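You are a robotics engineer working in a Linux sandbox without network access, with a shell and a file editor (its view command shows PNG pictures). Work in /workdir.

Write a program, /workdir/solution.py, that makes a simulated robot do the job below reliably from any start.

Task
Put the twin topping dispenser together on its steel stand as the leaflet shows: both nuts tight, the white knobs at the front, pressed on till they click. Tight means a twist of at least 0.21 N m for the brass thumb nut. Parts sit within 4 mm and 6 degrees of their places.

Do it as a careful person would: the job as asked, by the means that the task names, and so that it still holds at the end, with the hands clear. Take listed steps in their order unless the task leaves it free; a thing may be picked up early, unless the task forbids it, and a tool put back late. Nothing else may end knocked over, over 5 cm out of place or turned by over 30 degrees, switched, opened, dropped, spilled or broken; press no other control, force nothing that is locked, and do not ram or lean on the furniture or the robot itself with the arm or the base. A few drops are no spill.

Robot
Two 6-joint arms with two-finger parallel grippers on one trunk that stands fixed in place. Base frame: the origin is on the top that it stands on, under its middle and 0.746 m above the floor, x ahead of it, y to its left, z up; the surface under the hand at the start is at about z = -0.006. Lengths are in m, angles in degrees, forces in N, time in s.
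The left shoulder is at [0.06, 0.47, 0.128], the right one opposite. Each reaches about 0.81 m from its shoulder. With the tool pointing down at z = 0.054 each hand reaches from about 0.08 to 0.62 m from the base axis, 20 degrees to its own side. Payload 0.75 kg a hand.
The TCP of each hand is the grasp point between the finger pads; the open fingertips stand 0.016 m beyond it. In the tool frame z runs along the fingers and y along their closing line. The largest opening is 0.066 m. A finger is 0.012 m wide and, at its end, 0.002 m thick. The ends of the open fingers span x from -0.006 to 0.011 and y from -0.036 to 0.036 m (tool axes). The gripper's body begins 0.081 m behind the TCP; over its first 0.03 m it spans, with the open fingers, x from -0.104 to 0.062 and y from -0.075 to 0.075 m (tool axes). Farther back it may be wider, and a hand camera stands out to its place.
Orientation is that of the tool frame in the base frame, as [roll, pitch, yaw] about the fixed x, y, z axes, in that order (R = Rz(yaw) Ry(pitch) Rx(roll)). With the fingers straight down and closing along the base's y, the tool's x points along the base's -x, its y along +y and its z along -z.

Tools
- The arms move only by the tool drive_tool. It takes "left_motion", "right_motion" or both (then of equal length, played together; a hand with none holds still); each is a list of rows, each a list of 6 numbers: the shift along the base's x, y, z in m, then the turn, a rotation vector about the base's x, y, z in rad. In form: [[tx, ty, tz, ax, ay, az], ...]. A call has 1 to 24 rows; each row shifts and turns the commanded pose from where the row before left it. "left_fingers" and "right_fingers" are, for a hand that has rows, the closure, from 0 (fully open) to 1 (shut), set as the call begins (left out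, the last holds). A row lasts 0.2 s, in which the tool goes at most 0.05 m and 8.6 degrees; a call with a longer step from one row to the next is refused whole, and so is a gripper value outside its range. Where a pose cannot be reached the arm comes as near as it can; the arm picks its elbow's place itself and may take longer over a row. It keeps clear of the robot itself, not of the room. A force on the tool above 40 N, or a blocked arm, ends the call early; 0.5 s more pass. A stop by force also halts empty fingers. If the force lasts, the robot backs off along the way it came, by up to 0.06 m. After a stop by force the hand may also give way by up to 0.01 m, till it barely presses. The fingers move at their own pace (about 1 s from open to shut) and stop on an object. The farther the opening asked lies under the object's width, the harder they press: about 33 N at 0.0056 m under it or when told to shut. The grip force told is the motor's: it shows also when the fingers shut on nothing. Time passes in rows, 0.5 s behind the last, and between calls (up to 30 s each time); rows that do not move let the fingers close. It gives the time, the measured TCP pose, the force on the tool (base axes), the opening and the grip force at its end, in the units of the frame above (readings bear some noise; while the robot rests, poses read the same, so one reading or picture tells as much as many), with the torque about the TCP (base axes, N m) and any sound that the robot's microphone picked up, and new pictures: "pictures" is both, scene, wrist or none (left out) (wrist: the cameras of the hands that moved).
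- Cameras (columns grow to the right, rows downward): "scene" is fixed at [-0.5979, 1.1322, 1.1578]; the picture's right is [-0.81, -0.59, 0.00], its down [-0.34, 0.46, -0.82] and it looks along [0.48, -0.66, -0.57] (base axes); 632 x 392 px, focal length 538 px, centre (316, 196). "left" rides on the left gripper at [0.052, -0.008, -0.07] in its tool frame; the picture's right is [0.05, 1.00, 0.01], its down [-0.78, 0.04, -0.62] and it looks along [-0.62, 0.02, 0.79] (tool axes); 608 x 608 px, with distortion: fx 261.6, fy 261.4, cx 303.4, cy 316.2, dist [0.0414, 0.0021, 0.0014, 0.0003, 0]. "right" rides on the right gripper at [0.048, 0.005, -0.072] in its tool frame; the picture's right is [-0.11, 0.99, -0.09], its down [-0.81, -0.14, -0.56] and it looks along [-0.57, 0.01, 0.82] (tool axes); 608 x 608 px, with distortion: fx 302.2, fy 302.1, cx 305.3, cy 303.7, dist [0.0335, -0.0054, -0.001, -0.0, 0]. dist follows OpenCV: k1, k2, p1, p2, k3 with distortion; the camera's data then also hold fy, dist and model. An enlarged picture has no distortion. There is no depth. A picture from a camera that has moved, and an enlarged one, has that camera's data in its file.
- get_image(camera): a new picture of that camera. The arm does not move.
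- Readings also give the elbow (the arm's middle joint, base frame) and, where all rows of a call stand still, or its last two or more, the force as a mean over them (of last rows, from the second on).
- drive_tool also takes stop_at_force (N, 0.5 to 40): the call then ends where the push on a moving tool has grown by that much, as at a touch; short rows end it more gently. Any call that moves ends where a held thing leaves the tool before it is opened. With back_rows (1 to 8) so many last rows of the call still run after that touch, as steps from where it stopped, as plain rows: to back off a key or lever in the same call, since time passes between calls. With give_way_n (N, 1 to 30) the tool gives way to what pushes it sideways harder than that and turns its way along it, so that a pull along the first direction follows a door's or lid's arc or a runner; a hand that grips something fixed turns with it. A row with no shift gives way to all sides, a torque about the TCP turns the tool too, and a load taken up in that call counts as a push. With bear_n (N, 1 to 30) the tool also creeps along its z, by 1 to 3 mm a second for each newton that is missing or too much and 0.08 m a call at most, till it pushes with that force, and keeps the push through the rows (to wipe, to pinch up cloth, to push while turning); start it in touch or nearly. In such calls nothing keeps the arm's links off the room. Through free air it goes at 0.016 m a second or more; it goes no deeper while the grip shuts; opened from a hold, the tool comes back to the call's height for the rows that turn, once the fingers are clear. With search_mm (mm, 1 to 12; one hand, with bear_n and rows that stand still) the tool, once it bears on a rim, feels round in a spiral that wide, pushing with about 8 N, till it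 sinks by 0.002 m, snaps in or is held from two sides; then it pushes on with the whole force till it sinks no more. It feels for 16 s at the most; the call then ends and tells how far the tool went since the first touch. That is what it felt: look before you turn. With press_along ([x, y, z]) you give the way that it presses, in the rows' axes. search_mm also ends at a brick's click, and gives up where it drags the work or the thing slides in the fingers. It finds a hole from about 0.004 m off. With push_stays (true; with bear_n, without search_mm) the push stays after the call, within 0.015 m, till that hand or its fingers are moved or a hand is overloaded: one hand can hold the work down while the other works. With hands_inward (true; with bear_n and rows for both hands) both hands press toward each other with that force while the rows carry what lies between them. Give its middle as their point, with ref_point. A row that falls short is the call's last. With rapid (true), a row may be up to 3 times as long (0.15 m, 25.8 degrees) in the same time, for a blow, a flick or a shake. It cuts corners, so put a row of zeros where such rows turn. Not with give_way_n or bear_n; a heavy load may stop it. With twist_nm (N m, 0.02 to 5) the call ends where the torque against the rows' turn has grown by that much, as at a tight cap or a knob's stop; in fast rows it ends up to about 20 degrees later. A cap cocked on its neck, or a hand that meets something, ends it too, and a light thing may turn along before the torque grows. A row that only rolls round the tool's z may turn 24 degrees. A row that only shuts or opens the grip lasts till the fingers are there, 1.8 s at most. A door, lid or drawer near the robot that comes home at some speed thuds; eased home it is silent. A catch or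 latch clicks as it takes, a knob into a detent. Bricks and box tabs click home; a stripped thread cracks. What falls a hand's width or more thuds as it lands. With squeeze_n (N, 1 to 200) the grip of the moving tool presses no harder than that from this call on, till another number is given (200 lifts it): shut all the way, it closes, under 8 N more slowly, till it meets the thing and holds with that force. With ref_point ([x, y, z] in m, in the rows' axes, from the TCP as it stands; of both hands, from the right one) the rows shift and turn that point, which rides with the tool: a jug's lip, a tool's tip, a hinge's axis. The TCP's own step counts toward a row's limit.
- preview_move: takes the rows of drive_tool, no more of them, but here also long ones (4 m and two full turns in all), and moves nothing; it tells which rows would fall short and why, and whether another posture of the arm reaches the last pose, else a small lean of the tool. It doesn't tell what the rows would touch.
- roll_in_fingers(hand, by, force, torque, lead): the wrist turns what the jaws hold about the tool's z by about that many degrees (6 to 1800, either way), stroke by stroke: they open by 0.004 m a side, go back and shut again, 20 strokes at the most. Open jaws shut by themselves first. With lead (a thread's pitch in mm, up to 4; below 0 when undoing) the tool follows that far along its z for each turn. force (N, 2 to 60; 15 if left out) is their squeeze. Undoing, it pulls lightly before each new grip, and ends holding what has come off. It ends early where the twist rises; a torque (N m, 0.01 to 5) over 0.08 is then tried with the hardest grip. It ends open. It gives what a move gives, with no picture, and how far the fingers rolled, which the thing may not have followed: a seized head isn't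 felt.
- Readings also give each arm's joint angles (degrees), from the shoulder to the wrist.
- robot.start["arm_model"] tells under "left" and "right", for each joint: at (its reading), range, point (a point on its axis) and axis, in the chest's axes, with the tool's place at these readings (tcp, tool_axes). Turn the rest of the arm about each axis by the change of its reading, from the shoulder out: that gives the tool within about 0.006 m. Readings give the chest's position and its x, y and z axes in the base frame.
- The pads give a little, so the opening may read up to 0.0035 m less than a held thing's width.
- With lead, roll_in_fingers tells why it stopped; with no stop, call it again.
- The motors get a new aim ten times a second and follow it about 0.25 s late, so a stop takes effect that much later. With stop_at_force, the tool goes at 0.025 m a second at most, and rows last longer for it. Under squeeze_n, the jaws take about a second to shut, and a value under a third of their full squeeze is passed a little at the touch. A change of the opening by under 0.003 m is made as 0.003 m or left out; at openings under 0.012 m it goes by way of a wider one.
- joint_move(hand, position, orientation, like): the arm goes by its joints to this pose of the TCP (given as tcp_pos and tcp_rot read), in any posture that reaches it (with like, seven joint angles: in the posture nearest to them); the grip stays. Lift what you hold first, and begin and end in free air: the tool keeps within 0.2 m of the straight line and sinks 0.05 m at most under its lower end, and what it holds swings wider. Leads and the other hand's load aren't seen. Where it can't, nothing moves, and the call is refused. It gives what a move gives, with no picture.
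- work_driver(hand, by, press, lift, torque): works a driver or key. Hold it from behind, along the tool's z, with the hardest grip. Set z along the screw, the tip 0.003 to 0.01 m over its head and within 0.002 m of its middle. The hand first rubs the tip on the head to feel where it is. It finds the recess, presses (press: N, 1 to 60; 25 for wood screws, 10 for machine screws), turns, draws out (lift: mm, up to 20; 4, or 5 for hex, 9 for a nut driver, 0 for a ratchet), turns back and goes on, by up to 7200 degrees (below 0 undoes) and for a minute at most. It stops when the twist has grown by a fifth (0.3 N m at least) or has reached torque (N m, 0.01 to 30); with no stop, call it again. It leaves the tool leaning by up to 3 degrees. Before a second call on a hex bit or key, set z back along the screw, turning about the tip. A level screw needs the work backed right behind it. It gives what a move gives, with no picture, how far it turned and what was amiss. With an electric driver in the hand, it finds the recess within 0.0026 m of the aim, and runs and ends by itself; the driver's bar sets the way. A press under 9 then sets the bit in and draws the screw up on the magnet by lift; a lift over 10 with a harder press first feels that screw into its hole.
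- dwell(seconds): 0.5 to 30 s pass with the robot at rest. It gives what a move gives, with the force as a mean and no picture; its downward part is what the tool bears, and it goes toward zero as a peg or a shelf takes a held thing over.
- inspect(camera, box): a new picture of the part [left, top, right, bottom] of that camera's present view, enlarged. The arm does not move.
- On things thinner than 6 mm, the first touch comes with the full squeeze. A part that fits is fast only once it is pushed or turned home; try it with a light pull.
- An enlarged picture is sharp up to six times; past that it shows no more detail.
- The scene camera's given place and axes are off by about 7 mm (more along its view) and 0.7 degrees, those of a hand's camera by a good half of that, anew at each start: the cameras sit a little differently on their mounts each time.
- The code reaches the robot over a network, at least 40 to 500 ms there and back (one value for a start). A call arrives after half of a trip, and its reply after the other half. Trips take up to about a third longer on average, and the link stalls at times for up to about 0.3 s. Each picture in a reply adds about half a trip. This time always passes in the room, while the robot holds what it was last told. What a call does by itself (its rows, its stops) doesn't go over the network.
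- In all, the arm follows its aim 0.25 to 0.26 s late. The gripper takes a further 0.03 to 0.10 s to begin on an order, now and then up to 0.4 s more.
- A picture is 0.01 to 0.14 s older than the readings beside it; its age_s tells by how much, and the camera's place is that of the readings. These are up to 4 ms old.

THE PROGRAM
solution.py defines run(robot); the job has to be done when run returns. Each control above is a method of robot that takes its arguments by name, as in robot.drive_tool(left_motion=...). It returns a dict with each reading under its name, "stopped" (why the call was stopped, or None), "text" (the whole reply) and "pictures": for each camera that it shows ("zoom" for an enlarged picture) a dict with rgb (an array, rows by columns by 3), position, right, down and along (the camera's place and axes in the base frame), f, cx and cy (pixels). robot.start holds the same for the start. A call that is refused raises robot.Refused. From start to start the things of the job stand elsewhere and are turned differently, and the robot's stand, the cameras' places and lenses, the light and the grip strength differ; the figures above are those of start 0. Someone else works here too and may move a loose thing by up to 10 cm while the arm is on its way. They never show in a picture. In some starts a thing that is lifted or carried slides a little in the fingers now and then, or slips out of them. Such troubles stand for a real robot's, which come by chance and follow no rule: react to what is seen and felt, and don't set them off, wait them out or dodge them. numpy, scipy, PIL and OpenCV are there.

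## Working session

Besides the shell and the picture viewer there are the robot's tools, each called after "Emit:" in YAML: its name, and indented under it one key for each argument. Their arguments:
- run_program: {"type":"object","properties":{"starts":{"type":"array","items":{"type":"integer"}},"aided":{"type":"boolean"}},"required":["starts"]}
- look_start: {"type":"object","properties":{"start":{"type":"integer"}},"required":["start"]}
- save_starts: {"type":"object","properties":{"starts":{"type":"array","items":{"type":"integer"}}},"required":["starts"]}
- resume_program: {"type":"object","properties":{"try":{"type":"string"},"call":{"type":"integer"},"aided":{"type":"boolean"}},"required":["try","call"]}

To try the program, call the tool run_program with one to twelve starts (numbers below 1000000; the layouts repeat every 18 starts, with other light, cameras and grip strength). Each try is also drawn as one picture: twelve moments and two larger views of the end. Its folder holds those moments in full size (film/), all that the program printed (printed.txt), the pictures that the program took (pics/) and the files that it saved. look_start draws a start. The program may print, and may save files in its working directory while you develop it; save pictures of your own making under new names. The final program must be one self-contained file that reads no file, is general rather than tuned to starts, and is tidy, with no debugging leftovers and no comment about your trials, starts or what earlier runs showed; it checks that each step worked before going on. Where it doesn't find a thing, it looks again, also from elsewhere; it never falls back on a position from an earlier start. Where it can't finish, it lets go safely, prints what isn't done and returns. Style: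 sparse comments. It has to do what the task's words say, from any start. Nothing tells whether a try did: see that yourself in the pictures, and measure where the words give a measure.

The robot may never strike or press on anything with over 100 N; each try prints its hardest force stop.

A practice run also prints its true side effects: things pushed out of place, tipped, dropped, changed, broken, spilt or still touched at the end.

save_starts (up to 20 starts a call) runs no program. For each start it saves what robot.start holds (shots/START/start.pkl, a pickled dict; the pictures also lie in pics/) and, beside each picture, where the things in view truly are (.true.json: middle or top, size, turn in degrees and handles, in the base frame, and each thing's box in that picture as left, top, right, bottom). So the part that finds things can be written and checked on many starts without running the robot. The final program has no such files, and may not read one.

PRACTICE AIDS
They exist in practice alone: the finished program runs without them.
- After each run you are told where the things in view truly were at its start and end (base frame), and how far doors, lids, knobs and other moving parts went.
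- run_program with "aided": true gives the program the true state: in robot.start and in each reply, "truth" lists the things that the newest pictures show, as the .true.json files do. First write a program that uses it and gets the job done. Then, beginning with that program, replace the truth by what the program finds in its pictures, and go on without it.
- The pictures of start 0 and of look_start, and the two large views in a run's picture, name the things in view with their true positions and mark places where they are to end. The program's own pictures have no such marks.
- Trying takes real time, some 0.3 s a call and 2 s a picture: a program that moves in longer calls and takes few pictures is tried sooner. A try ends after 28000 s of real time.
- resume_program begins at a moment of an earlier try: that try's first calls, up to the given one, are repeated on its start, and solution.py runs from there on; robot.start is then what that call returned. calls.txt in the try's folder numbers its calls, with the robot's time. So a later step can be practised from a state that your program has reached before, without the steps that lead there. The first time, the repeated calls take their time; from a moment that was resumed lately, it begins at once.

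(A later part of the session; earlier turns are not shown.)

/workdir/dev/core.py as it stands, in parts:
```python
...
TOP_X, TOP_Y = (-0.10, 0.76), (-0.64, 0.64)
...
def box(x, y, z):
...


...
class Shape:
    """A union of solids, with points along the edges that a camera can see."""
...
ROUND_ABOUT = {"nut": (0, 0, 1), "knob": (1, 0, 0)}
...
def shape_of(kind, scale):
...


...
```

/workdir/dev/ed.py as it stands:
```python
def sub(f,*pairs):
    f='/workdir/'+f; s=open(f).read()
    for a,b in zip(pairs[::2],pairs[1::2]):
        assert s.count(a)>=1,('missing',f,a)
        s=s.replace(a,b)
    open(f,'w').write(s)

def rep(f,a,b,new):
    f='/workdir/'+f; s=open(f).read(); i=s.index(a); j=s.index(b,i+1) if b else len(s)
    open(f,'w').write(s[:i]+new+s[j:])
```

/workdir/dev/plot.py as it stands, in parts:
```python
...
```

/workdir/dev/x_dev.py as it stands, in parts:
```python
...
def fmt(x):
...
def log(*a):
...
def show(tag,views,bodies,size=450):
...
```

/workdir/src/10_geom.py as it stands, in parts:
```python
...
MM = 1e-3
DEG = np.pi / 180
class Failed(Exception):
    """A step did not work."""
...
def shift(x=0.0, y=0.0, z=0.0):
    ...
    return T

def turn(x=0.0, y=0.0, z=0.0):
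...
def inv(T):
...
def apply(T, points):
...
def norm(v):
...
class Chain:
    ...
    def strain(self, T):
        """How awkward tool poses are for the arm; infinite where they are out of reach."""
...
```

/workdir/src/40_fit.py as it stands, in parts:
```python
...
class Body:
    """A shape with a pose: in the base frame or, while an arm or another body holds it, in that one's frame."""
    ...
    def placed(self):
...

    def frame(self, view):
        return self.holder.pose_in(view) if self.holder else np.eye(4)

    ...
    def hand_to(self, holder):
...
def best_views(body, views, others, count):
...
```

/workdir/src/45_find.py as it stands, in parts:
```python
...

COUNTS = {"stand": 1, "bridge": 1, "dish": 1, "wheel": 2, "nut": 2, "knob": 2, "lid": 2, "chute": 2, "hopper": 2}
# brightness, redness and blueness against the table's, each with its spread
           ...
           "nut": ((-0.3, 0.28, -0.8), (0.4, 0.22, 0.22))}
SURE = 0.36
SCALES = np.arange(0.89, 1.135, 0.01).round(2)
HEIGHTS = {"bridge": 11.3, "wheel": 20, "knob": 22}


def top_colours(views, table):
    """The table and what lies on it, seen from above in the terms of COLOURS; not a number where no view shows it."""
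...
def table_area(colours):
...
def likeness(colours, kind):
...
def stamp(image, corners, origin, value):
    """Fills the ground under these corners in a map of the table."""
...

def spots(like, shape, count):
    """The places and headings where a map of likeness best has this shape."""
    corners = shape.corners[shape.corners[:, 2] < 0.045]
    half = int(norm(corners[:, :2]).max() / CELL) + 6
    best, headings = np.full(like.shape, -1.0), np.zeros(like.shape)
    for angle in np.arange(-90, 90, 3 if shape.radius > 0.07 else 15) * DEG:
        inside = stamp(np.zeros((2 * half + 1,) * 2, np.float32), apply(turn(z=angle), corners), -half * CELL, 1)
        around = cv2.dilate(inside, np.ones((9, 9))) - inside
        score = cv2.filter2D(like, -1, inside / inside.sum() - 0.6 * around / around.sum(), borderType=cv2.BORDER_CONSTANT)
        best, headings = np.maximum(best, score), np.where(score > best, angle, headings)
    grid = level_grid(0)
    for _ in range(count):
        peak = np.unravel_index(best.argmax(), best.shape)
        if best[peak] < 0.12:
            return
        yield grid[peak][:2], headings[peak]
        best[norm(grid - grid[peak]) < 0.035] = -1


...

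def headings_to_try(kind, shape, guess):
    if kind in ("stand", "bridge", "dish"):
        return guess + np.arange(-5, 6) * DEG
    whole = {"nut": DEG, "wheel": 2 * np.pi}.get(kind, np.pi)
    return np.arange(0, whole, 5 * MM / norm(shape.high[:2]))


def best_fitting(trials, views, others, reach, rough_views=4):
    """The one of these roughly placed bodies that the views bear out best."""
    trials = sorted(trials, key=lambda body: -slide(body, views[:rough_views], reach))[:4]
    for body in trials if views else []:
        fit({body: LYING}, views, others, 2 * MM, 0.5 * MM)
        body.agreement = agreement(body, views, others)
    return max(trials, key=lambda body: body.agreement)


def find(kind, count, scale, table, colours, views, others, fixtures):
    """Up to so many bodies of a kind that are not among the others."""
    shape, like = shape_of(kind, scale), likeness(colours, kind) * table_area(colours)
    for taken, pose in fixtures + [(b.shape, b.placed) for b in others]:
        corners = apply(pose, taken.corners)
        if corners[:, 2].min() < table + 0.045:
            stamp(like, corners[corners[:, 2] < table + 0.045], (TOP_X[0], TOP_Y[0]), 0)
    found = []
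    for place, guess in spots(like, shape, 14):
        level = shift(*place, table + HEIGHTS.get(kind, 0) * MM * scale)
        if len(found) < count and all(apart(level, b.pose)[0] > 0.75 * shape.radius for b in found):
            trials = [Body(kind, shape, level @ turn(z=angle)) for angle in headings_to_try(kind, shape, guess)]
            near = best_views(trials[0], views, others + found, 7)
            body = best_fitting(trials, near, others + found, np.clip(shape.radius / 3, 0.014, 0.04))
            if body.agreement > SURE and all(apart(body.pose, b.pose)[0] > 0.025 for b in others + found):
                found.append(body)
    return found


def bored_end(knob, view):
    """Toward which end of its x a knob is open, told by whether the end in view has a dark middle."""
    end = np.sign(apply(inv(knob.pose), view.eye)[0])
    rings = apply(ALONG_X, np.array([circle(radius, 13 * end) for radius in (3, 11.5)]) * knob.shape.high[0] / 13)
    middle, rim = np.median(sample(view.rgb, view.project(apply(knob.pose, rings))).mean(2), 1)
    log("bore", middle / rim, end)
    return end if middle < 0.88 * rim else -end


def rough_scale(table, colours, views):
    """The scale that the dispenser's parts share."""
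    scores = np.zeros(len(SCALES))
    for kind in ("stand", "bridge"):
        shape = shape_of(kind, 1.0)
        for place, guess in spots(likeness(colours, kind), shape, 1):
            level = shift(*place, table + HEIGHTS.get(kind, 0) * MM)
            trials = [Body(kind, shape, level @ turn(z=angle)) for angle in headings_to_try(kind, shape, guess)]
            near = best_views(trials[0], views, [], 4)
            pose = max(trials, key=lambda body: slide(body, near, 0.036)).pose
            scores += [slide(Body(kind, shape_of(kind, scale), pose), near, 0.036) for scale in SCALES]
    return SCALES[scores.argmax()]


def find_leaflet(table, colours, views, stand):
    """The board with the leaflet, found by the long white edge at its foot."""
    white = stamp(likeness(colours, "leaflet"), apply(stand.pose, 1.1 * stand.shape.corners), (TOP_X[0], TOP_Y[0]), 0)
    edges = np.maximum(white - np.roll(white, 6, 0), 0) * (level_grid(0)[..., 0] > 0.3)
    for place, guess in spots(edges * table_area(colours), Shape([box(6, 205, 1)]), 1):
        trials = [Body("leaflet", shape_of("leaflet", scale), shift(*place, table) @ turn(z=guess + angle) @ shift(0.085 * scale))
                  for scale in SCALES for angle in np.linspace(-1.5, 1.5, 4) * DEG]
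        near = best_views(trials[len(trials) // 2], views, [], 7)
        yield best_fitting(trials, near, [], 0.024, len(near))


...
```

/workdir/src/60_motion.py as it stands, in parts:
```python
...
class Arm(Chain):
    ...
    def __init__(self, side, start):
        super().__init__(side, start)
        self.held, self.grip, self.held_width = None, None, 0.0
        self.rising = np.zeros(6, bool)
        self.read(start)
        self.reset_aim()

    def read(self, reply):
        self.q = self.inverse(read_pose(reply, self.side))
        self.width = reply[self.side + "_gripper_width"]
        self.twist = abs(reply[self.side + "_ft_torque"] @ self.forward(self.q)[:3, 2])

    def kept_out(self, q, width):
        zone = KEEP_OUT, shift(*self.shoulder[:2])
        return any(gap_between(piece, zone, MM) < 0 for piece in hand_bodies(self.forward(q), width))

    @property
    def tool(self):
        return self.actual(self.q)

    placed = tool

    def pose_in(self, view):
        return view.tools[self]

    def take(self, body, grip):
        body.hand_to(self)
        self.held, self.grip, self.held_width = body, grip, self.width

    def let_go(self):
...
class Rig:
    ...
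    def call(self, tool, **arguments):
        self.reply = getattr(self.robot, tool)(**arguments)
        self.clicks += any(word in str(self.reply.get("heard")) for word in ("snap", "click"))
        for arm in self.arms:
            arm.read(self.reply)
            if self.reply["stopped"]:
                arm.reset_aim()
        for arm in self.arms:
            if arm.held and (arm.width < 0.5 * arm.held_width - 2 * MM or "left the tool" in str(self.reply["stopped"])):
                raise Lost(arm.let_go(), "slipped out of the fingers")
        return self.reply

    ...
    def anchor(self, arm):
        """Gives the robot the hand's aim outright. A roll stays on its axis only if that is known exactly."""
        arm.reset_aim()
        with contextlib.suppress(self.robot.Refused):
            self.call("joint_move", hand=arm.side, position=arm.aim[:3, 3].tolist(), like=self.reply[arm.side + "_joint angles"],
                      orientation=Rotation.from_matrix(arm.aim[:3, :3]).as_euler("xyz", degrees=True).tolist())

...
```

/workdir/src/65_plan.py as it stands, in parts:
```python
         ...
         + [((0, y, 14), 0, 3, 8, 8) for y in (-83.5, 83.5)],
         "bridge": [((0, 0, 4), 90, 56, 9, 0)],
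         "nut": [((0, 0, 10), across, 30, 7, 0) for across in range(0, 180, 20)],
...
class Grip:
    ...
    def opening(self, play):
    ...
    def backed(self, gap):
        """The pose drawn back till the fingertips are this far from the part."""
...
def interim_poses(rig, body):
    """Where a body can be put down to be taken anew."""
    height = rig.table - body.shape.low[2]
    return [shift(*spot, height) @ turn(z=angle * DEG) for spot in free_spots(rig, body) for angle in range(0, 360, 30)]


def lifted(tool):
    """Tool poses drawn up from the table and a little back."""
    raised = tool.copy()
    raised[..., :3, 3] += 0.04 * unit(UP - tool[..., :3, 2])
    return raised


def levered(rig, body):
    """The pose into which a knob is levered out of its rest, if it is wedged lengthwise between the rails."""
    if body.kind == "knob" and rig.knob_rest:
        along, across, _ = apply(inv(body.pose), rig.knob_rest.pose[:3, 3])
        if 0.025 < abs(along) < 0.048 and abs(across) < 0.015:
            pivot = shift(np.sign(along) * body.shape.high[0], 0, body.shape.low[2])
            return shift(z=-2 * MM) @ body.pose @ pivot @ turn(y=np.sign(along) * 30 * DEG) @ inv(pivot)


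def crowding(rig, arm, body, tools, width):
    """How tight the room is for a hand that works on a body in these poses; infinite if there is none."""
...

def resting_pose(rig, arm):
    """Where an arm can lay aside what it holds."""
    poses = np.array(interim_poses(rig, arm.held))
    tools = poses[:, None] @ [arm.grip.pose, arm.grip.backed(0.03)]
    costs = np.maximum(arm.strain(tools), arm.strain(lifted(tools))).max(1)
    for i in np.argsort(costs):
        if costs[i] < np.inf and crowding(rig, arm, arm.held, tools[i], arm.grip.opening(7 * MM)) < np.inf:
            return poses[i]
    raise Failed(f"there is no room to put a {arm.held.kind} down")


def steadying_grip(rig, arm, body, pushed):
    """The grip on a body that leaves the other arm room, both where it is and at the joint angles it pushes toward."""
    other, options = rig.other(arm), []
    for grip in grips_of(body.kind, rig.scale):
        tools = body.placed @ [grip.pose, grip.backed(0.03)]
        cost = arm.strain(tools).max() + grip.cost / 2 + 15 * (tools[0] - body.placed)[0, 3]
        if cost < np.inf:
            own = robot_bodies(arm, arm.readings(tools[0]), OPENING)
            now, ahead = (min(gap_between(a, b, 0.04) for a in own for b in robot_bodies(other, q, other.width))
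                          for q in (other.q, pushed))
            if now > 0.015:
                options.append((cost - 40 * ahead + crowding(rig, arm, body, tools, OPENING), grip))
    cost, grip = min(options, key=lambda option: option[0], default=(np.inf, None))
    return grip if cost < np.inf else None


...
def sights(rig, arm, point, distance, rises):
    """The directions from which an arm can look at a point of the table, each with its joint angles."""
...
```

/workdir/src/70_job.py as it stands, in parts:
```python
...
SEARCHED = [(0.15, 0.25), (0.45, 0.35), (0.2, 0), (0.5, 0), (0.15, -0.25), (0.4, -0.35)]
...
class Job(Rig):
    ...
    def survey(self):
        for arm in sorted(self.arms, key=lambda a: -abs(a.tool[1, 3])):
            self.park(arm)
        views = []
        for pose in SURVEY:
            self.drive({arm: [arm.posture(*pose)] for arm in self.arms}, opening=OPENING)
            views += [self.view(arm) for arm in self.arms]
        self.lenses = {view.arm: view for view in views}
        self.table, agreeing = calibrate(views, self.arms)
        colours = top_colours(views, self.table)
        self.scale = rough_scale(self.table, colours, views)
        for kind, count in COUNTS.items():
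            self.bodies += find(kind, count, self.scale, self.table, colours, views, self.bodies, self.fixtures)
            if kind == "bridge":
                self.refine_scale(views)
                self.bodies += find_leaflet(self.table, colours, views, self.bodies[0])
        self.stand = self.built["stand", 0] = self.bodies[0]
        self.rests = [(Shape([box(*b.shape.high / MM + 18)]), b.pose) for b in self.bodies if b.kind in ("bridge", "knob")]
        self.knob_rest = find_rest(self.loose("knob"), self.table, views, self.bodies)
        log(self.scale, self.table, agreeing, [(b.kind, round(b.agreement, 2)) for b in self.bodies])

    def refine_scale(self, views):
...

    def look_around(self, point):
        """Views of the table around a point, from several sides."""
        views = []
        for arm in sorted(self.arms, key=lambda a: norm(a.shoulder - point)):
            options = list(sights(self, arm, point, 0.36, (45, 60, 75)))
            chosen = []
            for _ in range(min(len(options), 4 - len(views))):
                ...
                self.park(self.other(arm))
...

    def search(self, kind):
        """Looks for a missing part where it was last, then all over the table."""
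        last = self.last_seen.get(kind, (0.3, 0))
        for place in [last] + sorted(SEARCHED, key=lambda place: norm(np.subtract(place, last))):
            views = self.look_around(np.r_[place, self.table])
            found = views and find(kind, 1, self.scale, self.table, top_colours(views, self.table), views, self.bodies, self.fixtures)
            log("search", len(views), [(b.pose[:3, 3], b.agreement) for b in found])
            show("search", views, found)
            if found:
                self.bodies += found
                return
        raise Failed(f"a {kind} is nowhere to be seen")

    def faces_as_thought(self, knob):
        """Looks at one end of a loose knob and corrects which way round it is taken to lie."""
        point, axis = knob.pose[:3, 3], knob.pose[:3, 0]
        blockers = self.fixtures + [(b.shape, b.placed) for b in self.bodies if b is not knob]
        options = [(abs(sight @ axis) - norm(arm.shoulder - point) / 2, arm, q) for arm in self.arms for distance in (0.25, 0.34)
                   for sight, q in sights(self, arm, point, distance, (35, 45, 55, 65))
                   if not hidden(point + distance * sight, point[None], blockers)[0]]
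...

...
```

```bash
cd /workdir && grep -v trim runs/059_start12/log.txt | cut -c1-110
```

```text
164   piece [382.5 90.1 133.3] 0.328 0 -158 0.0275 0.026
165   piece [382.4 90.2 133.0] 0.384 -0.333 -106 0.0275 0.0888
166   piece [382.4 90.1 132.7] 0.279 -0.553 -53.8 0.0275 0.0472
167   piece [382.5 90.2 132.6] 0.306 -0.67 -1.7 0.0275 0.0746
168   piece [382.5 90.2 132.5] 0.111 -0.776 50.5 0.0275 0.0542
169   piece [382.5 90.2 132.4] 0.0294 -0.903 102 0.0275 0.0513
170   piece [382.5 90.2 132.3] 0.0557 -0.999 155 0.0274 0.0127
170 stroke False False 0 [0.1 0.1 27.0] 155 0.0274
178   piece [382.5 90.2 132.1] -0.719 0 -158 0.0275 0.0265
179   piece [382.6 90.1 129.9] -0.677 -2.22 -106 0.0278 0.0686
180   piece [382.6 90.3 128.8] -0.936 -3.29 -53.5 0.0275 0.0731
181   piece [382.6 90.3 128.5] -0.729 -3.57 -1.69 0.0275 0.0627
182   piece [382.5 90.4 128.4] -0.907 -3.67 50.3 0.0275 0.0243
183   piece [382.6 90.3 127.3] -0.765 -4.75 102 0.0278 0.0299
184   piece [382.5 90.1 126.4] -0.887 -5.65 154 0.0275 0.0459
184 stroke False False 313 [0.1 -0.0 21.1] 154 0.0275
192   piece [382.7 90.1 130.1] -0.414 0 -158 0.0269 0.00511
193   piece [382.6 90.2 130.2] -0.641 0.126 -106 0.0269 0.0308
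194   piece [382.6 90.2 130.2] -0.627 0.0463 -54.2 0.0269 0.0597
195   piece [382.7 90.3 130.2] -0.459 0.0568 -2.36 0.0269 0.0379
196   piece [382.8 90.3 130.0] -0.637 -0.127 49.6 0.0269 0.0412
197   piece [382.8 90.2 129.9] -0.393 -0.22 102 0.0269 0.0541
198   piece [382.7 90.0 129.8] -0.773 -0.33 154 0.0269 0.0454
198 stroke False False 625 [0.3 -0.1 24.5] 154 0.0269
204   piece [382.6 90.0 129.0] -0.774 0 -158 0.0275 0.0198
205   piece [382.4 90.1 128.5] -1.44 -0.493 -106 0.0269 0.0331
206   piece [382.4 90.2 127.5] -1.65 -1.46 -54.1 0.0269 0.0338
207   piece [382.5 90.3 127.3] -1.6 -1.65 -2.27 0.0269 0.0595
208   piece [382.5 90.3 127.5] -1.66 -1.46 49.5 0.0269 0.0633
209   piece [382.6 90.2 127.3] -1.8 -1.65 102 0.0269 0.0108
210   piece [382.5 90.1 127.2] -2 -1.77 153 0.0269 0.0549
210 stroke False False 937 [0.1 0.0 21.9] 153 0.0269
219   piece [382.5 90.1 130.7] -0.298 0 -158 0.0275 0.00681
220   piece [382.4 90.2 130.7] -0.392 -0.0103 -106 0.0275 0.0333
221   piece [382.4 90.2 131.4] -0.502 0.695 -53 0.0275 0.0169
222   piece [382.4 90.2 131.4] -0.395 0.687 -0.83 0.0274 0.0726
223   piece [382.7 90.1 131.2] -1.15 0.491 51 0.0269 0.0563
224   piece [382.6 90.3 131.3] -1.02 0.575 103 0.0269 0.0175
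225   piece [382.5 90.1 131.1] -1.04 0.362 155 0.0269 0.0252
225 stroke False False 1.25e+03 [0.1 0.0 25.8] 155 0.0269
235   piece [382.4 90.1 125.8] -0.262 0 -158 0.0277 0.025
236   piece [382.4 90.1 125.7] -0.13 -0.113 -106 0.0277 0.0703
237   piece [382.4 90.1 125.5] -0.169 -0.315 -54.1 0.0277 0.0555
238   piece [382.5 90.1 125.5] 0.385 -0.328 -1.98 0.0275 0.0267
239   piece [382.5 90.1 125.6] 1.59 -0.238 50.1 0.0269 0.0178
240   piece [382.6 89.9 125.4] 1.66 -0.41 102 0.0269 0.0532
241   piece [382.8 90.3 125.6] 1.41 -0.191 154 0.0269 0.0531
241 stroke False False 1.56e+03 [0.4 0.3 20.3] 154 0.0269
250   piece [382.8 90.4 124.8] -0.574 0 -158 0.0275 0.0117
251   piece [383.0 90.2 124.8] -0.235 -0.00136 -106 0.0275 0.0496
252   piece [383.1 90.0 124.7] 0.0543 -0.0995 -53.2 0.0275 0.0298
253   piece [382.9 89.9 124.4] 0.962 -0.404 -0.661 0.027 0.0157
254   piece [382.8 89.9 124.7] 1.14 -0.0894 51.3 0.027 0.0872
255   piece [382.8 90.0 124.5] 1.19 -0.269 103 0.0269 0.0484
256   piece [382.8 90.0 124.3] 1.04 -0.457 156 0.027 0.0475
256 stroke False False 1.87e+03 [0.4 -0.1 19.1] 156 0.027
265   piece [382.9 90.1 124.2] -0.997 0 -158 0.0277 0.0104
266   piece [383.0 90.0 124.1] -1.11 -0.098 -106 0.0277 0.0473
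267   piece [383.0 90.1 123.8] -1.18 -0.379 -54 0.0277 0.0249
268   piece [383.0 90.0 123.9] -1.09 -0.263 -1.83 0.0275 0.0265
269   piece [382.9 90.1 123.8] -0.478 -0.394 50.9 0.0274 0.00436
270   piece [382.8 90.2 123.7] 0.957 -0.488 103 0.0269 0.00458
271   piece [382.8 90.0 123.5] 0.513 -0.685 155 0.0269 0.0454
271 stroke False False 2.19e+03 [0.4 -0.1 18.2] 155 0.0269
279   piece [383.0 90.1 125.1] -0.625 0 -157 0.0277 0.0303
280   piece [382.9 90.2 124.6] -3.77 -0.431 -105 0.0269 0.0516
280 stroke False False 2.5e+03 [0.5 0.1 19.4] -105 0.0269
288   piece [382.9 90.2 126.9] -0.618 0 -158 0.0269 0.000881
289   > drive_tool stopped in row 4 (left hand): the torque grew by the amount asked; the commanded pose is no
289   piece [382.8 90.2 126.8] -3.49 -0.0405 -139 0.027 0.0868
289 stroke False True 2.55e+03 [0.4 0.1 21.5] -139 0.027
298   piece [382.8 90.0 123.7] -0.00984 0 -59.8 0.0266 0.0507
299   > drive_tool stopped in row 4 (left hand): the torque grew by the amount asked; the commanded pose is no
299   piece [382.8 89.9 123.7] 0.0765 -0.0231 -51.8 0.0266 0.0312
299 stroke True True 2.57e+03 [0.4 -0.1 18.4] -51.8 0.0266
307   piece [382.7 90.3 123.6] -0.826 0 -60 0.0266 0.00701
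308   > drive_tool stopped in row 5 (left hand): the torque grew by the amount asked; the commanded pose is no
308   piece [382.7 90.3 123.4] -0.815 -0.113 -50.6 0.0266 0.0499
308 stroke True True 2.58e+03 [0.3 0.2 18.1] -50.6 0.0266
```

```bash
cd /workdir && grep -h "FAILED" runs/03[37]_*/log.txt | cut -d' ' -f3- | sort | uniq -c; grep -H -B3 -A6 "slipped" runs/037_*/log.txt | cut -c1-210 | head -40; cat dev/t_find.py | head -40; cat dev/offline.py
```

```text
      1 a bridge slipped out of the fingers
      1 a dish slipped out of the fingers
      3 a knob does not click
      1 a knob does not go onto its shaft
      1 a knob does not sit right
      3 a knob has been moved
      1 a knob slipped out of the fingers
      4 a knob was not gripped
      1 a lid does not sit right
      1 a lid has been moved
      1 a lid slipped out of the fingers
      1 a nut fell off its stud
      1 a nut has been moved
      8 a nut is nowhere to be seen
      8 the right arm has no free way
     21 there is no room to put a knob down
runs/037_start4/log.txt-63 width 0.0558 0.0566 [-0.1 0.2 -0.6 | -0.1 -0.5 -0.4]
runs/037_start4/log.txt-65 held [-0.5 0.9 0.1 | -1.1 1.1 -0.2] 0.739
runs/037_start4/log.txt-66   > drive_tool stopped in row 7 (left hand): the held thing left the tool; the commanded pose is now the measured one
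runs/037_start4/log.txt:66 FAILED a dish slipped out of the fingers
runs/037_start4/log.txt-66 checkpoint 249 s cpu 44 MB 495
runs/037_start4/log.txt-66 checkpoint 249 s cpu 44 MB 495
runs/037_start4/log.txt-77 search 4 [(array([ 0.13,  0.11, -0.  ]), 0.528203759674782)]
runs/037_start4/log.txt-77 == dish 0 left 0 lean 0 0.0566 [-51.0, 37.0, 72.0, 2.0, 70.0, -144.0]
runs/037_start4/log.txt-79 look [-0.2 -0.7 0.1 | -0.0 -0.0 0.0] 0.693
runs/037_start4/log.txt-81 trim 1 [-0.1 -0.4 0.1] [0.1 0.4 0.5 | -0.5 0.2 0.3]
from data import *; import core
cv2.setNumThreads(1)
M=core.match; seen=[]
def m(*a): b=M(*a); seen.append(b); return b
core.match=m
for d in sys.argv[1:]:
    rig,V=load(d); V=V[:22]; st,TB=true_bodies(rig); t0=time.time(); C=top_colours(V,rig.table); s=s0=rough_scale(('stand','bridge'),rig.table,C,V); sl=rough_scale(('leaflet',),rig.table,C,V); B=[]; out=''
    for k,n in COUNTS.items():
        seen.clear(); f=find(k,n,sl if k=='leaflet' else s,rig.table,C,V,B,rig.fixtures); B+=f; out+=f' {k}'+' MISSING'*(len(f)<n)
        for b in seen:
            e=min([apart(b.pose,t.pose)[0] for t in TB if t.kind==k] or [0])
            out+=(' ' if b in f else ' ~')+f'{b.agreement:.2f}'[1:]+('!!' if b in f and e>.016 else '')
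        if k=='bridge':
            for _ in range(3):
                s=round(s*growth(B,V,B),4)
                for b in B: b.shape=shape_of(b.kind,s); fit({b:LYING},best_views(b,V,B,9),B,1.5*MM,.5*MM)
    print(d,st,s0,s,sl,round(time.time()-t0),out); pickle.dump((s,[(b.kind,b.pose) for b in B]),open(f'/workdir/runs/{d}/found.pkl','wb'))
import sys; sys.path.insert(0,'/workdir/dev')
from data import *; import core
exec(open('/workdir/dev/x_dev.py').read(),core.__dict__); from core import *
def job_of(d):
    rig,V=load(d); st=pickle.load(open(f'/workdir/runs/{d}/log.pkl','rb'))[0]; core.TAP=NS(n=0); j=core.JOB=Job(NS(start=st)); j.table=rig.table
    for a,b in zip(j.arms,rig.arms): a.set_errors(b.errors); a.q=a.posture(*PARKED)
    j.scale,F=pickle.load(open(f'/workdir/runs/{d}/found.pkl','rb')); j.bodies=[Body(k,shape_of(k,j.scale),p) for k,p in F]; j.stand=j.built['stand',0]=j.bodies[0]
    return j
def shot(d,n):
    d='/workdir/runs/'+d; s,raw,ids=pickle.load(open(glob.glob(f'{d}/v{n:03d}*.pkl')[0],'rb')); core.TAP=NS(n=0); j=core.JOB=Job(NS(start=pickle.load(open(d+'/start.pkl','rb')))); restore(j,s); A={a.side:a for a in j.arms}
    return j,[View(p,A[h],j.arms,r) for p,h,r in raw],[j.bodies[i] for i in ids]
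def overlay(job,v,bodies,k=2,crop=(0,1,0,1),gamma=.55):
    im=(255*(v.rgb[...,::-1]/255.)**gamma).astype(np.uint8); im=cv2.resize(im,None,fx=k,fy=k,interpolation=cv2.INTER_CUBIC)
    for j,b in enumerate(bodies):
        for p in Outline(v,b,job.bodies,gap=5).pixels: cv2.circle(im,tuple((((p+.5)*k-.5)*16).astype(int)),12,(0,255,255) if j else (255,0,255),-1,cv2.LINE_AA,4)
    h=im.shape[0]; return im[::-1,::-1][int(h*crop[0]):int(h*crop[1]),int(h*crop[2]):int(h*crop[3])]
def at(d,n):
    d='/workdir/runs/'+d; core.TAP=NS(n=0); j=core.JOB=Job(NS(start=pickle.load(open(d+'/start.pkl','rb')))); restore(j,pickle.load(open(f'{d}/c{n}.pkl','rb'))); return j
def why(j,b,pose=None):
    pose=b.placed if pose is None else pose
    for a in j.arms:
        for g in grips_of(b.kind,j.scale):
            T=pose@g.pose; s=[float(a.strain(x)) for x in (T,shift(z=.05)@T,pose@g.backed(.03))]
            if s[0]<np.inf:
                q=a.readings(T); R=robot_bodies(a,q,g.opening(.012))
                G=sorted((round(gap_between(r,(o.shape,o.placed),.02)*1e3),i,o.kind) for i,r in enumerate(R[:4]) for o in j.bodies if o is not b)
                print(a.side,round(np.arccos(-T[2,2])/DEG),round(g.width*1e3),np.round(s,1),(q/DEG).round(),[x for x in G if x[0]<20][:3],a.kept_out(q,g.opening(.012)))
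```

```bash
cd /workdir && grep -H -B4 "lid slipped\|lid does not sit" runs/03[37]_*/log.txt | cut -c1-230; cat dev/data.py; ls runs/*/log.pkl | tr '\n' ' '
```

```text
runs/033_start1/log.txt-819 at [-0.7 -0.9 1.4 | -0.5 -0.1 -0.5] 1.14 1.66
runs/033_start1/log.txt-823 measure [0.5 0.2 -0.5 | 0.5 -0.1 0.3] [-0.7 -3.3 1.0 | 0.2 -0.0 0.3] [0.73, 0.66, 0.73, 0.72]
runs/033_start1/log.txt-823 at [0.4 -0.8 0.2 | -0.3 0.0 -0.3] 0.0147 0.364
runs/033_start1/log.txt-827 seated [0.7 4.3 0.2 | 1.0 1.4 -0.9] 0.394
runs/033_start1/log.txt:827 FAILED a lid does not sit right
--
runs/033_start4/log.txt-940 trim 0 [0.0 0.4 0.0] [0.0 -0.4 0.0 | 0.0 0.2 0.0]
runs/033_start4/log.txt-942 trim 1 [-0.1 0.6 0.0] [0.2 -0.6 -0.0 | 0.0 0.1 0.1]
runs/033_start4/log.txt-943 width 0.0132 0.0121 [0.1 -0.3 -0.3 | 0.1 -0.2 0.2]
runs/033_start4/log.txt-944   > drive_tool stopped in row 7 (left hand): the held thing left the tool; the commanded pose is now the measured one
runs/033_start4/log.txt:944 FAILED a lid slipped out of the fingers
from core import *; import pickle,time,glob,json,os,sys
from plot import grid
from types import SimpleNamespace as NS
np.set_printoptions(suppress=True,linewidth=200,precision=2)
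def truth(i):
    T={}
    for f in glob.glob(f'/workdir/shots/{i%18}/pics/*true.json'):
        for t in json.load(open(f))['things']:
            if 'centre' in t: T[t['name'],tuple(t['centre'])]=t
    return list(T.values())
def load(d,recal=False):
    d='/workdir/runs/'+d; st,log=pickle.load(open(d+'/log.pkl','rb')); rig=Rig(NS(start=st)); A={a.side:a for a in rig.arms}
    V=[View(l[1],A[l[0]],rig.arms,l[2]) for l in log]
    if recal or not os.path.exists(d+'/cal.pkl'):
        z,n=calibrate(V[:22],rig.arms); pickle.dump((z,n,[a.errors for a in rig.arms]),open(d+'/cal.pkl','wb'))
    rig.table,rig.agree,E=pickle.load(open(d+'/cal.pkl','rb'))
    for a,e in zip(rig.arms,E): a.set_errors(e)
    for v in V: v.place()
    rig.log=log; rig.truth=truth(int(d.split('start')[-1]))
    return rig,V
def mosaic(V,z,cell=2e-3):
    g=level_grid(z,cell); S=[]
    for v in V:
        px=v.project(g); ok=v.shows(px,2)&(sample(v.fingers,px)==0)&(v.eye[2]-z>.5*norm(g-v.eye)); im=sample(v.rgb,px).astype(np.float32)
        im*=np.array([110,135,125])/np.median(im[ok],0); im[~ok]=np.nan; S.append(im)
    import warnings; warnings.simplefilter('ignore')
    return np.clip(np.nan_to_num(np.nanmedian(S,0)),0,255).astype(np.uint8)[::-1,::-1,::-1].copy()
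def draw(v,bodies,others=(),size=400,rot=True,crop=True):
    im=(255*(v.rgb[...,::-1]/255.)**.7).astype(np.uint8); P=[Outline(v,b,others,gap=2.5).pixels for b in bodies]; px=P[0] if crop==1 else np.concatenate(P)
    if crop and len(px): c=(px.min(0)+px.max(0))/2; r=np.ptp(px,axis=0).max()*.6+8
    else: c=v.size/2; r=v.size[0]/2
    k=size/(2*r)*(-1 if rot else 1); im=cv2.warpAffine(im,np.array([[k,0,size/2-k*c[0]],[0,k,size/2-k*c[1]]]),(size,size),flags=cv2.INTER_CUBIC)
    for j,px in enumerate(P):
        for p in (px-c)*k+size/2: cv2.circle(im,tuple((p*16).astype(int)),8,(0,255,255) if j else (255,0,255),-1,cv2.LINE_AA,4)
    return im
def true_bodies(rig):
    s=round([t for t in rig.truth if t['name']=='dispenser bridge'][0]['size'][0]/.28,3); B=[]
    for t in rig.truth:
        k=t['name'].split()[-1]
        if k not in SOLIDS: continue
        pose=shift(.0035)@shift(*t['centre'][:2],{'bridge':11.3,'wheel':20,'knob':22}.get(k,0)*s*MM+rig.table)@turn(z=(t['yaw']+90)*DEG)
        if k=='wheel': pose=pose@shift(.01*s)
        B.append(Body(k,shape_of(k,s),pose))
    return s,B
NOM={'dispenser bridge':(280,56,8),'spill dish':(170,56,20),'topping hopper':(63,96,125),'hopper lid':(58,98,28),'topping chute':(56,46,54),'dispenser stand':(280,120,125),'paddle wheel':(45,0,72),'brass thumb nut':(30,30,16),'paddle knob':(0,0,26)}
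def true_scale(i):
    S=np.arange(.9,1.1,.0001); c=0
    for t in truth(i):
        for n,x in zip(NOM.get(t['name'],()),t.get('size',())):
            if n: c=c+(abs(S*n-x*1e3)>.5)
    S=S[c==c.min()]; return round(S.mean(),4),round(np.ptp(S)/2,4),c.min()
runs/003_start0/log.pkl runs/004_start0/log.pkl runs/006_start0/log.pkl runs/006_start1/log.pkl runs/007_start0/log.pkl runs/009_start0/log.pkl runs/009_start1/log.pkl runs/009_start2/log.pkl runs/009_start3/log.pkl runs/009_start4/log.pkl runs/009_start5/log.pkl runs/031_start0/log.pkl runs/031_start1/log.pkl runs/031_start3/log.pkl runs/031_start4/log.pkl runs/031_start5/log.pkl runs/031_start6/log.pkl runs/033_start0/log.pkl runs/033_start1/log.pkl runs/033_start4/log.pkl runs/033_start5/log.pkl runs/033_start7/log.pkl runs/033_start8/log.pkl runs/037_start10/log.pkl runs/037_start11/log.pkl runs/037_start12/log.pkl runs/037_start4/log.pkl runs/037_start8/log.pkl runs/037_start9/log.pkl 
```

```bash
cd /workdir && for f in runs/03[137]_*/log.txt; do echo -n "$f "; grep -m1 "'stand'" $f | sed "s/[(')]//g; s/, 0\././g" | cut -c1-200; done; grep -h "seated" runs/03[37]_*/log.txt | awk '{print $NF, $(NF-1)}' | sort -n | head -12 | tr '\n' ';'
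```

```text
runs/031_start0/log.txt 35 1.07 -0.00574 3301 [stand.69, bridge.62, leaflet.56, dish.53, wheel.62, wheel.61, nut.66, nut.62, knob.65, knob.56, lid.58, lid.52, chute.57, chute.61, hopper.56, hopper.55]
runs/031_start1/log.txt 35 1.01 -0.00918 4168 [stand.66, bridge.61, leaflet.38, dish.55, wheel.64, wheel.63, nut.6, nut.61, knob.57, knob.56, lid.5, lid.53, chute.6, chute.54, hopper.55, hopper.61]
runs/031_start3/log.txt 35 1.08 -0.00171 2571 [stand.67, bridge.54, dish.51, wheel.59, wheel.6, nut.63, nut.62, knob.6, knob.65, lid.49, lid.54, chute.52, chute.55, hopper.52, hopper.51]
runs/031_start4/log.txt 35 1.01 -0.00414 5804 [stand.69, bridge.61, leaflet.37, dish.5, wheel.61, wheel.61, nut.65, nut.65, knob.57, knob.56, lid.47, lid.57, chute.54, chute.51, hopper.52, hopper.55]
runs/031_start5/log.txt 35 0.972 -0.00102 3290 [stand.68, bridge.63, leaflet.36, dish.47, wheel.62, wheel.61, nut.63, nut.63, knob.55, knob.56, lid.62, lid.57, chute.57, chute.61, hopper.54, hopper.65]
runs/031_start6/log.txt 35 0.953 -0.00912 2373 [stand.61, bridge.59, leaflet.55, dish.43, wheel.55, wheel.6, nut.64, nut.56, knob.59, knob.63, lid.53, lid.48, chute.5, chute.38, hopper.51, hopper.52]
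runs/033_start0/log.txt 35 1.07 -0.00561 3293 [stand.65, bridge.61, leaflet.53, dish.58, wheel.61, wheel.61, nut.66, nut.62, knob.65, knob.55, lid.58, lid.52, chute.58, chute.61, hopper.57, hopper.56]
runs/033_start1/log.txt 35 1.01 -0.00943 4111 [stand.6, bridge.59, leaflet.65, dish.52, wheel.63, wheel.64, nut.59, nut.62, knob.58, knob.57, lid.51, lid.53, chute.6, chute.56, hopper.55, hopper.61]
runs/033_start4/log.txt 35 1.01 -0.00432 5849 [stand.68, bridge.61, leaflet.56, dish.51, wheel.6, wheel.62, nut.65, nut.64, knob.58, knob.55, lid.47, lid.56, chute.54, chute.52, hopper.52, hopper.54]
runs/033_start5/log.txt 35 0.971 -0.00084 3265 [stand.61, bridge.62, leaflet.51, dish.46, wheel.62, wheel.61, nut.63, nut.62, knob.57, knob.54, lid.61, lid.57, chute.56, chute.61, hopper.54, hopper.64]
runs/033_start7/log.txt 35 0.995 -0.00654 4046 [stand.67, bridge.66, leaflet.67, dish.59, wheel.66, wheel.63, nut.62, nut.67, knob.56, knob.56, lid.62, lid.55, chute.55, chute.56, hopper.62, hopper.56]
runs/033_start8/log.txt 35 0.984 -0.00128 5176 [stand.65, bridge.62, leaflet.6, dish.55, wheel.63, wheel.67, nut.67, nut.67, knob.59, knob.49, lid.6, chute.6, chute.55, hopper.58, hopper.59]
runs/037_start10/log.txt 35 1.01 -0.002 4237 [stand.62, bridge.61, leaflet.53, dish.51, wheel.58, wheel.62, nut.66, nut.63, knob.6, knob.54, lid.6, lid.5, chute.55, chute.49, hopper.61, hopper.51]
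runs/037_start11/log.txt 35 1.06 -0.00298 2965 [stand.66, bridge.65, leaflet.55, dish.56, wheel.63, wheel.69, nut.69, nut.64, knob.64, knob.65, lid.62, lid.58, chute.55, chute.59, hopper.59, hopper.55]
runs/037_start12/log.txt 35 0.937 -0.00133 3343 [stand.59, bridge.64, leaflet.57, dish.44, wheel.62, wheel.55, nut.68, nut.64, knob.62, knob.58, lid.54, lid.62, chute.56, chute.51, hopper.6, hopper.56]
runs/037_start4/log.txt 35 1.01 -0.00406 5742 [stand.68, bridge.6, leaflet.56, dish.5, wheel.61, wheel.62, nut.65, nut.64, knob.58, knob.55, lid.47, lid.58, chute.53, chute.51, hopper.51, hopper.54]
runs/037_start8/log.txt 35 0.983 -0.000952 5177 [stand.66, bridge.63, leaflet.61, dish.55, wheel.64, wheel.65, nut.67, nut.67, knob.58, knob.47, lid.62, chute.56, chute.59, hopper.59, hopper.59]
runs/037_start9/log.txt 35 1.01 -0.00754 3450 [stand.67, bridge.61, leaflet.46, dish.47, wheel.58, wheel.6, nut.65, nut.6, knob.55, knob.54, lid.54, lid.52, chute.52, chute.55, hopper.51, hopper.54]
0.389 0.9];0.394 -0.9];0.534 0.544;0.542 0.3];0.562 0.575;0.576 1.8];0.58 0.593;0.581 0.639;0.593 0.636;0.596 0.634;0.597 -0.7];0.599 -0.3];
```

```bash
cd /workdir && cp -r src /tmp/src_bak1 && python3 - <<'E'
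exec(open('/workdir/dev/ed.py').read())
sub('src/45_find.py','SURE = 0.36\n','SURE, CLEAR = 0.36, 0.46\n',
'HEIGHTS = {"bridge": 11.3, "wheel": 20, "knob": 22}\n','''REST_HEIGHTS = {"bridge": 11.4, "knob": 4.8}
# roll and pitch, in degrees, with which a part can lie on the table after a fall
TUMBLED = {"bridge": [(0, 0)], "knob": [(0, 0), (0, 90)], "nut": [(0, 90), (180, 0)],
           "chute": [(90, 0), (0, 90), (67.4, 0), (0, 71.6), (180, 0)], "hopper": [(91.9, 0), (0, 90), (0, 72)]}


def lying(shape, roll=0, pitch=0, height=0):
    """The pose of a shape that rests at a height, with its middle over the origin."""
    T = turn(x=roll * DEG, y=pitch * DEG)
    return shift(*-apply(T, shape.middle)[:2], height - apply(T, shape.corners)[:, 2].min()) @ T
''')
rep('src/45_find.py','def spots','    half =','''def spots(like, corners, count):
    """The places and headings where a map of likeness best has the shape of these corners."""
    corners = corners[corners[:, 2] < 0.045]
''')
sub('src/45_find.py','3 if shape.radius > 0.07 else 15','3 if half > 38 else 15',
 'spots(likeness(colours, kind), shape, 1)','spots(likeness(colours, kind), shape.corners, 1)',
 'HEIGHTS.get(kind, 0) * MM)\n','REST_HEIGHTS.get(kind, 0) * MM)\n',
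 'Shape([box(6, 205, 1)]), 1)','Shape([box(6, 205, 1)]).corners, 1)',
 'headings_to_try(kind, shape, guess)]\n            near = best_views(trials[0], views, [], 4)','guess + np.arange(-5, 6) * DEG]\n            near = best_views(trials[0], views, [], 4)')
rep('src/45_find.py','def headings_to_try','def best_fitting','''def headings_to_try(kind, shape, lie, guess):
    if kind in ("stand", "bridge", "dish"):
        return guess + np.arange(-5, 6) * DEG
    if abs(lie[2, :3] @ ROUND_ABOUT.get(kind, (0, 0, 0))) > 0.99:
        return [0]
    whole = np.pi if abs(lie[2, 2]) > 0.99 and kind != "wheel" else 2 * np.pi
    return np.arange(0, whole, 5 * MM / norm(apply(lie, shape.corners)[:, :2]).max())


''')
rep('src/45_find.py','def find(','def bored_end','''def candidates(kind, shape, lie, like, count, views, others):
    """Bodies that lie this way, fitted at the likeliest spots till so many are clearly seen."""
    clear = []
    for place, guess in spots(like, apply(lie, shape.corners), 12):
        if len(clear) < count and all(norm(place - b.middle[:2]) > 0.75 * shape.radius for b in clear):
            trials = [Body(kind, shape, shift(*place) @ turn(z=angle) @ lie) for angle in headings_to_try(kind, shape, lie, guess)]
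            near = best_views(trials[0], views, others + clear, 7)
            body = best_fitting(trials, near, others + clear, np.clip(shape.radius / 3, 0.014, 0.04))
            if body.agreement > SURE and all(norm(body.middle - b.middle) > 0.025 for b in others + clear):
                clear += [body] * int(body.agreement > CLEAR)
                yield body


def find(rig, kind, count, colours, views, tumbled=False):
    """Up to so many bodies of a kind that are not known yet."""
    shape, like = shape_of(kind, rig.scale), likeness(colours, kind) * table_area(colours)
    for taken, pose in rig.fixtures + [(b.shape, b.placed) for b in rig.bodies]:
        corners = apply(pose, taken.corners)
        if corners[:, 2].min() < rig.table + 0.045:
            stamp(like, corners[corners[:, 2] < rig.table + 0.045], (TOP_X[0], TOP_Y[0]), 0)
    usual, rated, found = (0, 0, REST_HEIGHTS.get(kind, 0) * MM * rig.scale), [], []
    for way in [usual] + TUMBLED.get(kind, []) * tumbled:
        lie = shift(z=rig.table) @ lying(shape, *way)
        rated += [(b.agreement + 0.03 * (way is usual), b) for b in candidates(kind, shape, lie, like, count, views, rig.bodies)]
    log("rated", kind, [(round(r, 2), fmt(b.middle), round(b.pose[2, 2], 2)) for r, b in rated]) if len(rated) != count else None
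    for _, body in sorted(rated, key=lambda option: -option[0]):
        if all(norm(body.middle - b.middle) > max(0.75 * shape.radius, 0.025) for b in found):
            found.append(body)
    return found[:count]


''')
sub('src/40_fit.py','''    def frame(self, view):''','''    @property
    def middle(self):
        return apply(self.placed, self.shape.middle)

    def frame(self, view):''')
sub('src/65_plan.py','"bridge": [((0, 0, 4), 90, 56, 9, 0)],','"bridge": [((0, 0, 4), 90, 56, 9, 0), ((0, 0, 4), 90, 56, 2.5, 12)],')
rep('src/65_plan.py','    height = rig.table - body','def lifted','''    ways = [(0, 0)] + TUMBLED.get(body.kind, [])[:1] * int(body.placed[2, 2] < -0.5 and body.kind != "knob")
    return [shift(*spot, rig.table) @ turn(z=angle * DEG) @ lying(body.shape, *way)
            for spot in free_spots(rig, body) for way in ways for angle in range(0, 360, 30)]


''')
rep('src/65_plan.py','        along, across, _ =','            pivot = shift(np.sign','''        along, across, below = apply(inv(body.pose), rig.knob_rest.pose[:3, 3])
        if 0.025 < abs(along) < 0.048 and abs(across) < 0.015 and below < body.shape.low[2] - 2 * MM:
''')
rep('src/65_plan.py','def resting_pose','def steadying_grip','''def resting_pose(rig, arm):
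    """Where an arm can lay aside what it holds: on a free spot, or else where it was taken from."""
    poses = np.reshape(interim_poses(rig, arm.held), (-1, 4, 4))
    tools = poses[:, None] @ [arm.grip.pose, arm.grip.backed(0.03)]
    costs = np.maximum(arm.strain(tools), arm.strain(lifted(tools))).max(1)
    for i in np.argsort(costs):
        if costs[i] < np.inf and crowding(rig, arm, arm.held, tools[i], arm.grip.opening(7 * MM)) < np.inf:
            return poses[i]
    return arm.taken_from


''')
sub('src/60_motion.py','self.held, self.grip, self.held_width = None, None, 0.0','self.held, self.grip, self.held_width, self.taken_from = None, None, 0.0, None',
'''        body.hand_to(self)
        self.held, self.grip, self.held_width = body, grip, self.width
''','''        self.held, self.grip, self.held_width, self.taken_from = body, grip, self.width, body.placed
        body.hand_to(self)
''','''        self.reply = getattr(self.robot, tool)(**arguments)
''','''        try:
            self.reply = getattr(self.robot, tool)(**arguments)
        except self.robot.Refused as refusal:
            raise Failed(f"the robot refused a move: {refusal}") from refusal
''','contextlib.suppress(self.robot.Refused)','contextlib.suppress(Failed)')
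rep('src/70_job.py','        for kind, count in COUNTS.items():','        self.rests =','''        self.bodies += find(self, "stand", 1, colours, views)
        if not self.bodies and not self.search("stand"):
            raise Failed("the stand is nowhere to be seen")
        self.stand = self.built["stand", 0] = self.bodies[0]
        for kind, count in COUNTS.items():
            self.bodies += find(self, kind, count, colours, views, tumbled=kind == "nut")
            if kind == "bridge":
                self.refine_scale(views)
                self.bodies += find_leaflet(self.table, colours, views, self.stand)
''')
sub('src/45_find.py','COUNTS = {"stand": 1, "bridge"','COUNTS = {"bridge"')
rep('src/70_job.py','    def search','    def faces_as','''    def search(self, kind):
        """Looks for a missing part where it was last, then all over the table. Tells whether it was found."""
        last = self.last_seen.get(kind, (0.3, 0))
        for place in [last] + sorted(SEARCHED, key=lambda place: norm(np.subtract(place, last))):
            views = self.look_around(np.r_[place, self.table])
            found = views and find(self, kind, 1, top_colours(views, self.table), views, tumbled=True)
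            if found and found[0].agreement < CLEAR:
                views += self.look_around(found[0].middle, 0.28)
                found = find(self, kind, 1, top_colours(views, self.table), views, tumbled=True)
            log("search", len(views), [(b.pose[:3, 3], b.pose[2, :3], b.agreement) for b in found])
            show("search", views, found)
            if found:
                self.bodies += found
                return True
        return False

''')
sub('src/70_job.py','def look_around(self, point):','def look_around(self, point, distance=0.36):','sights(self, arm, point, 0.36,','sights(self, arm, point, distance,')
E
grep -n "def check" -B2 -A26 src/70_job.py >/dev/null; python3 build.py
```

```text
(no output)
```

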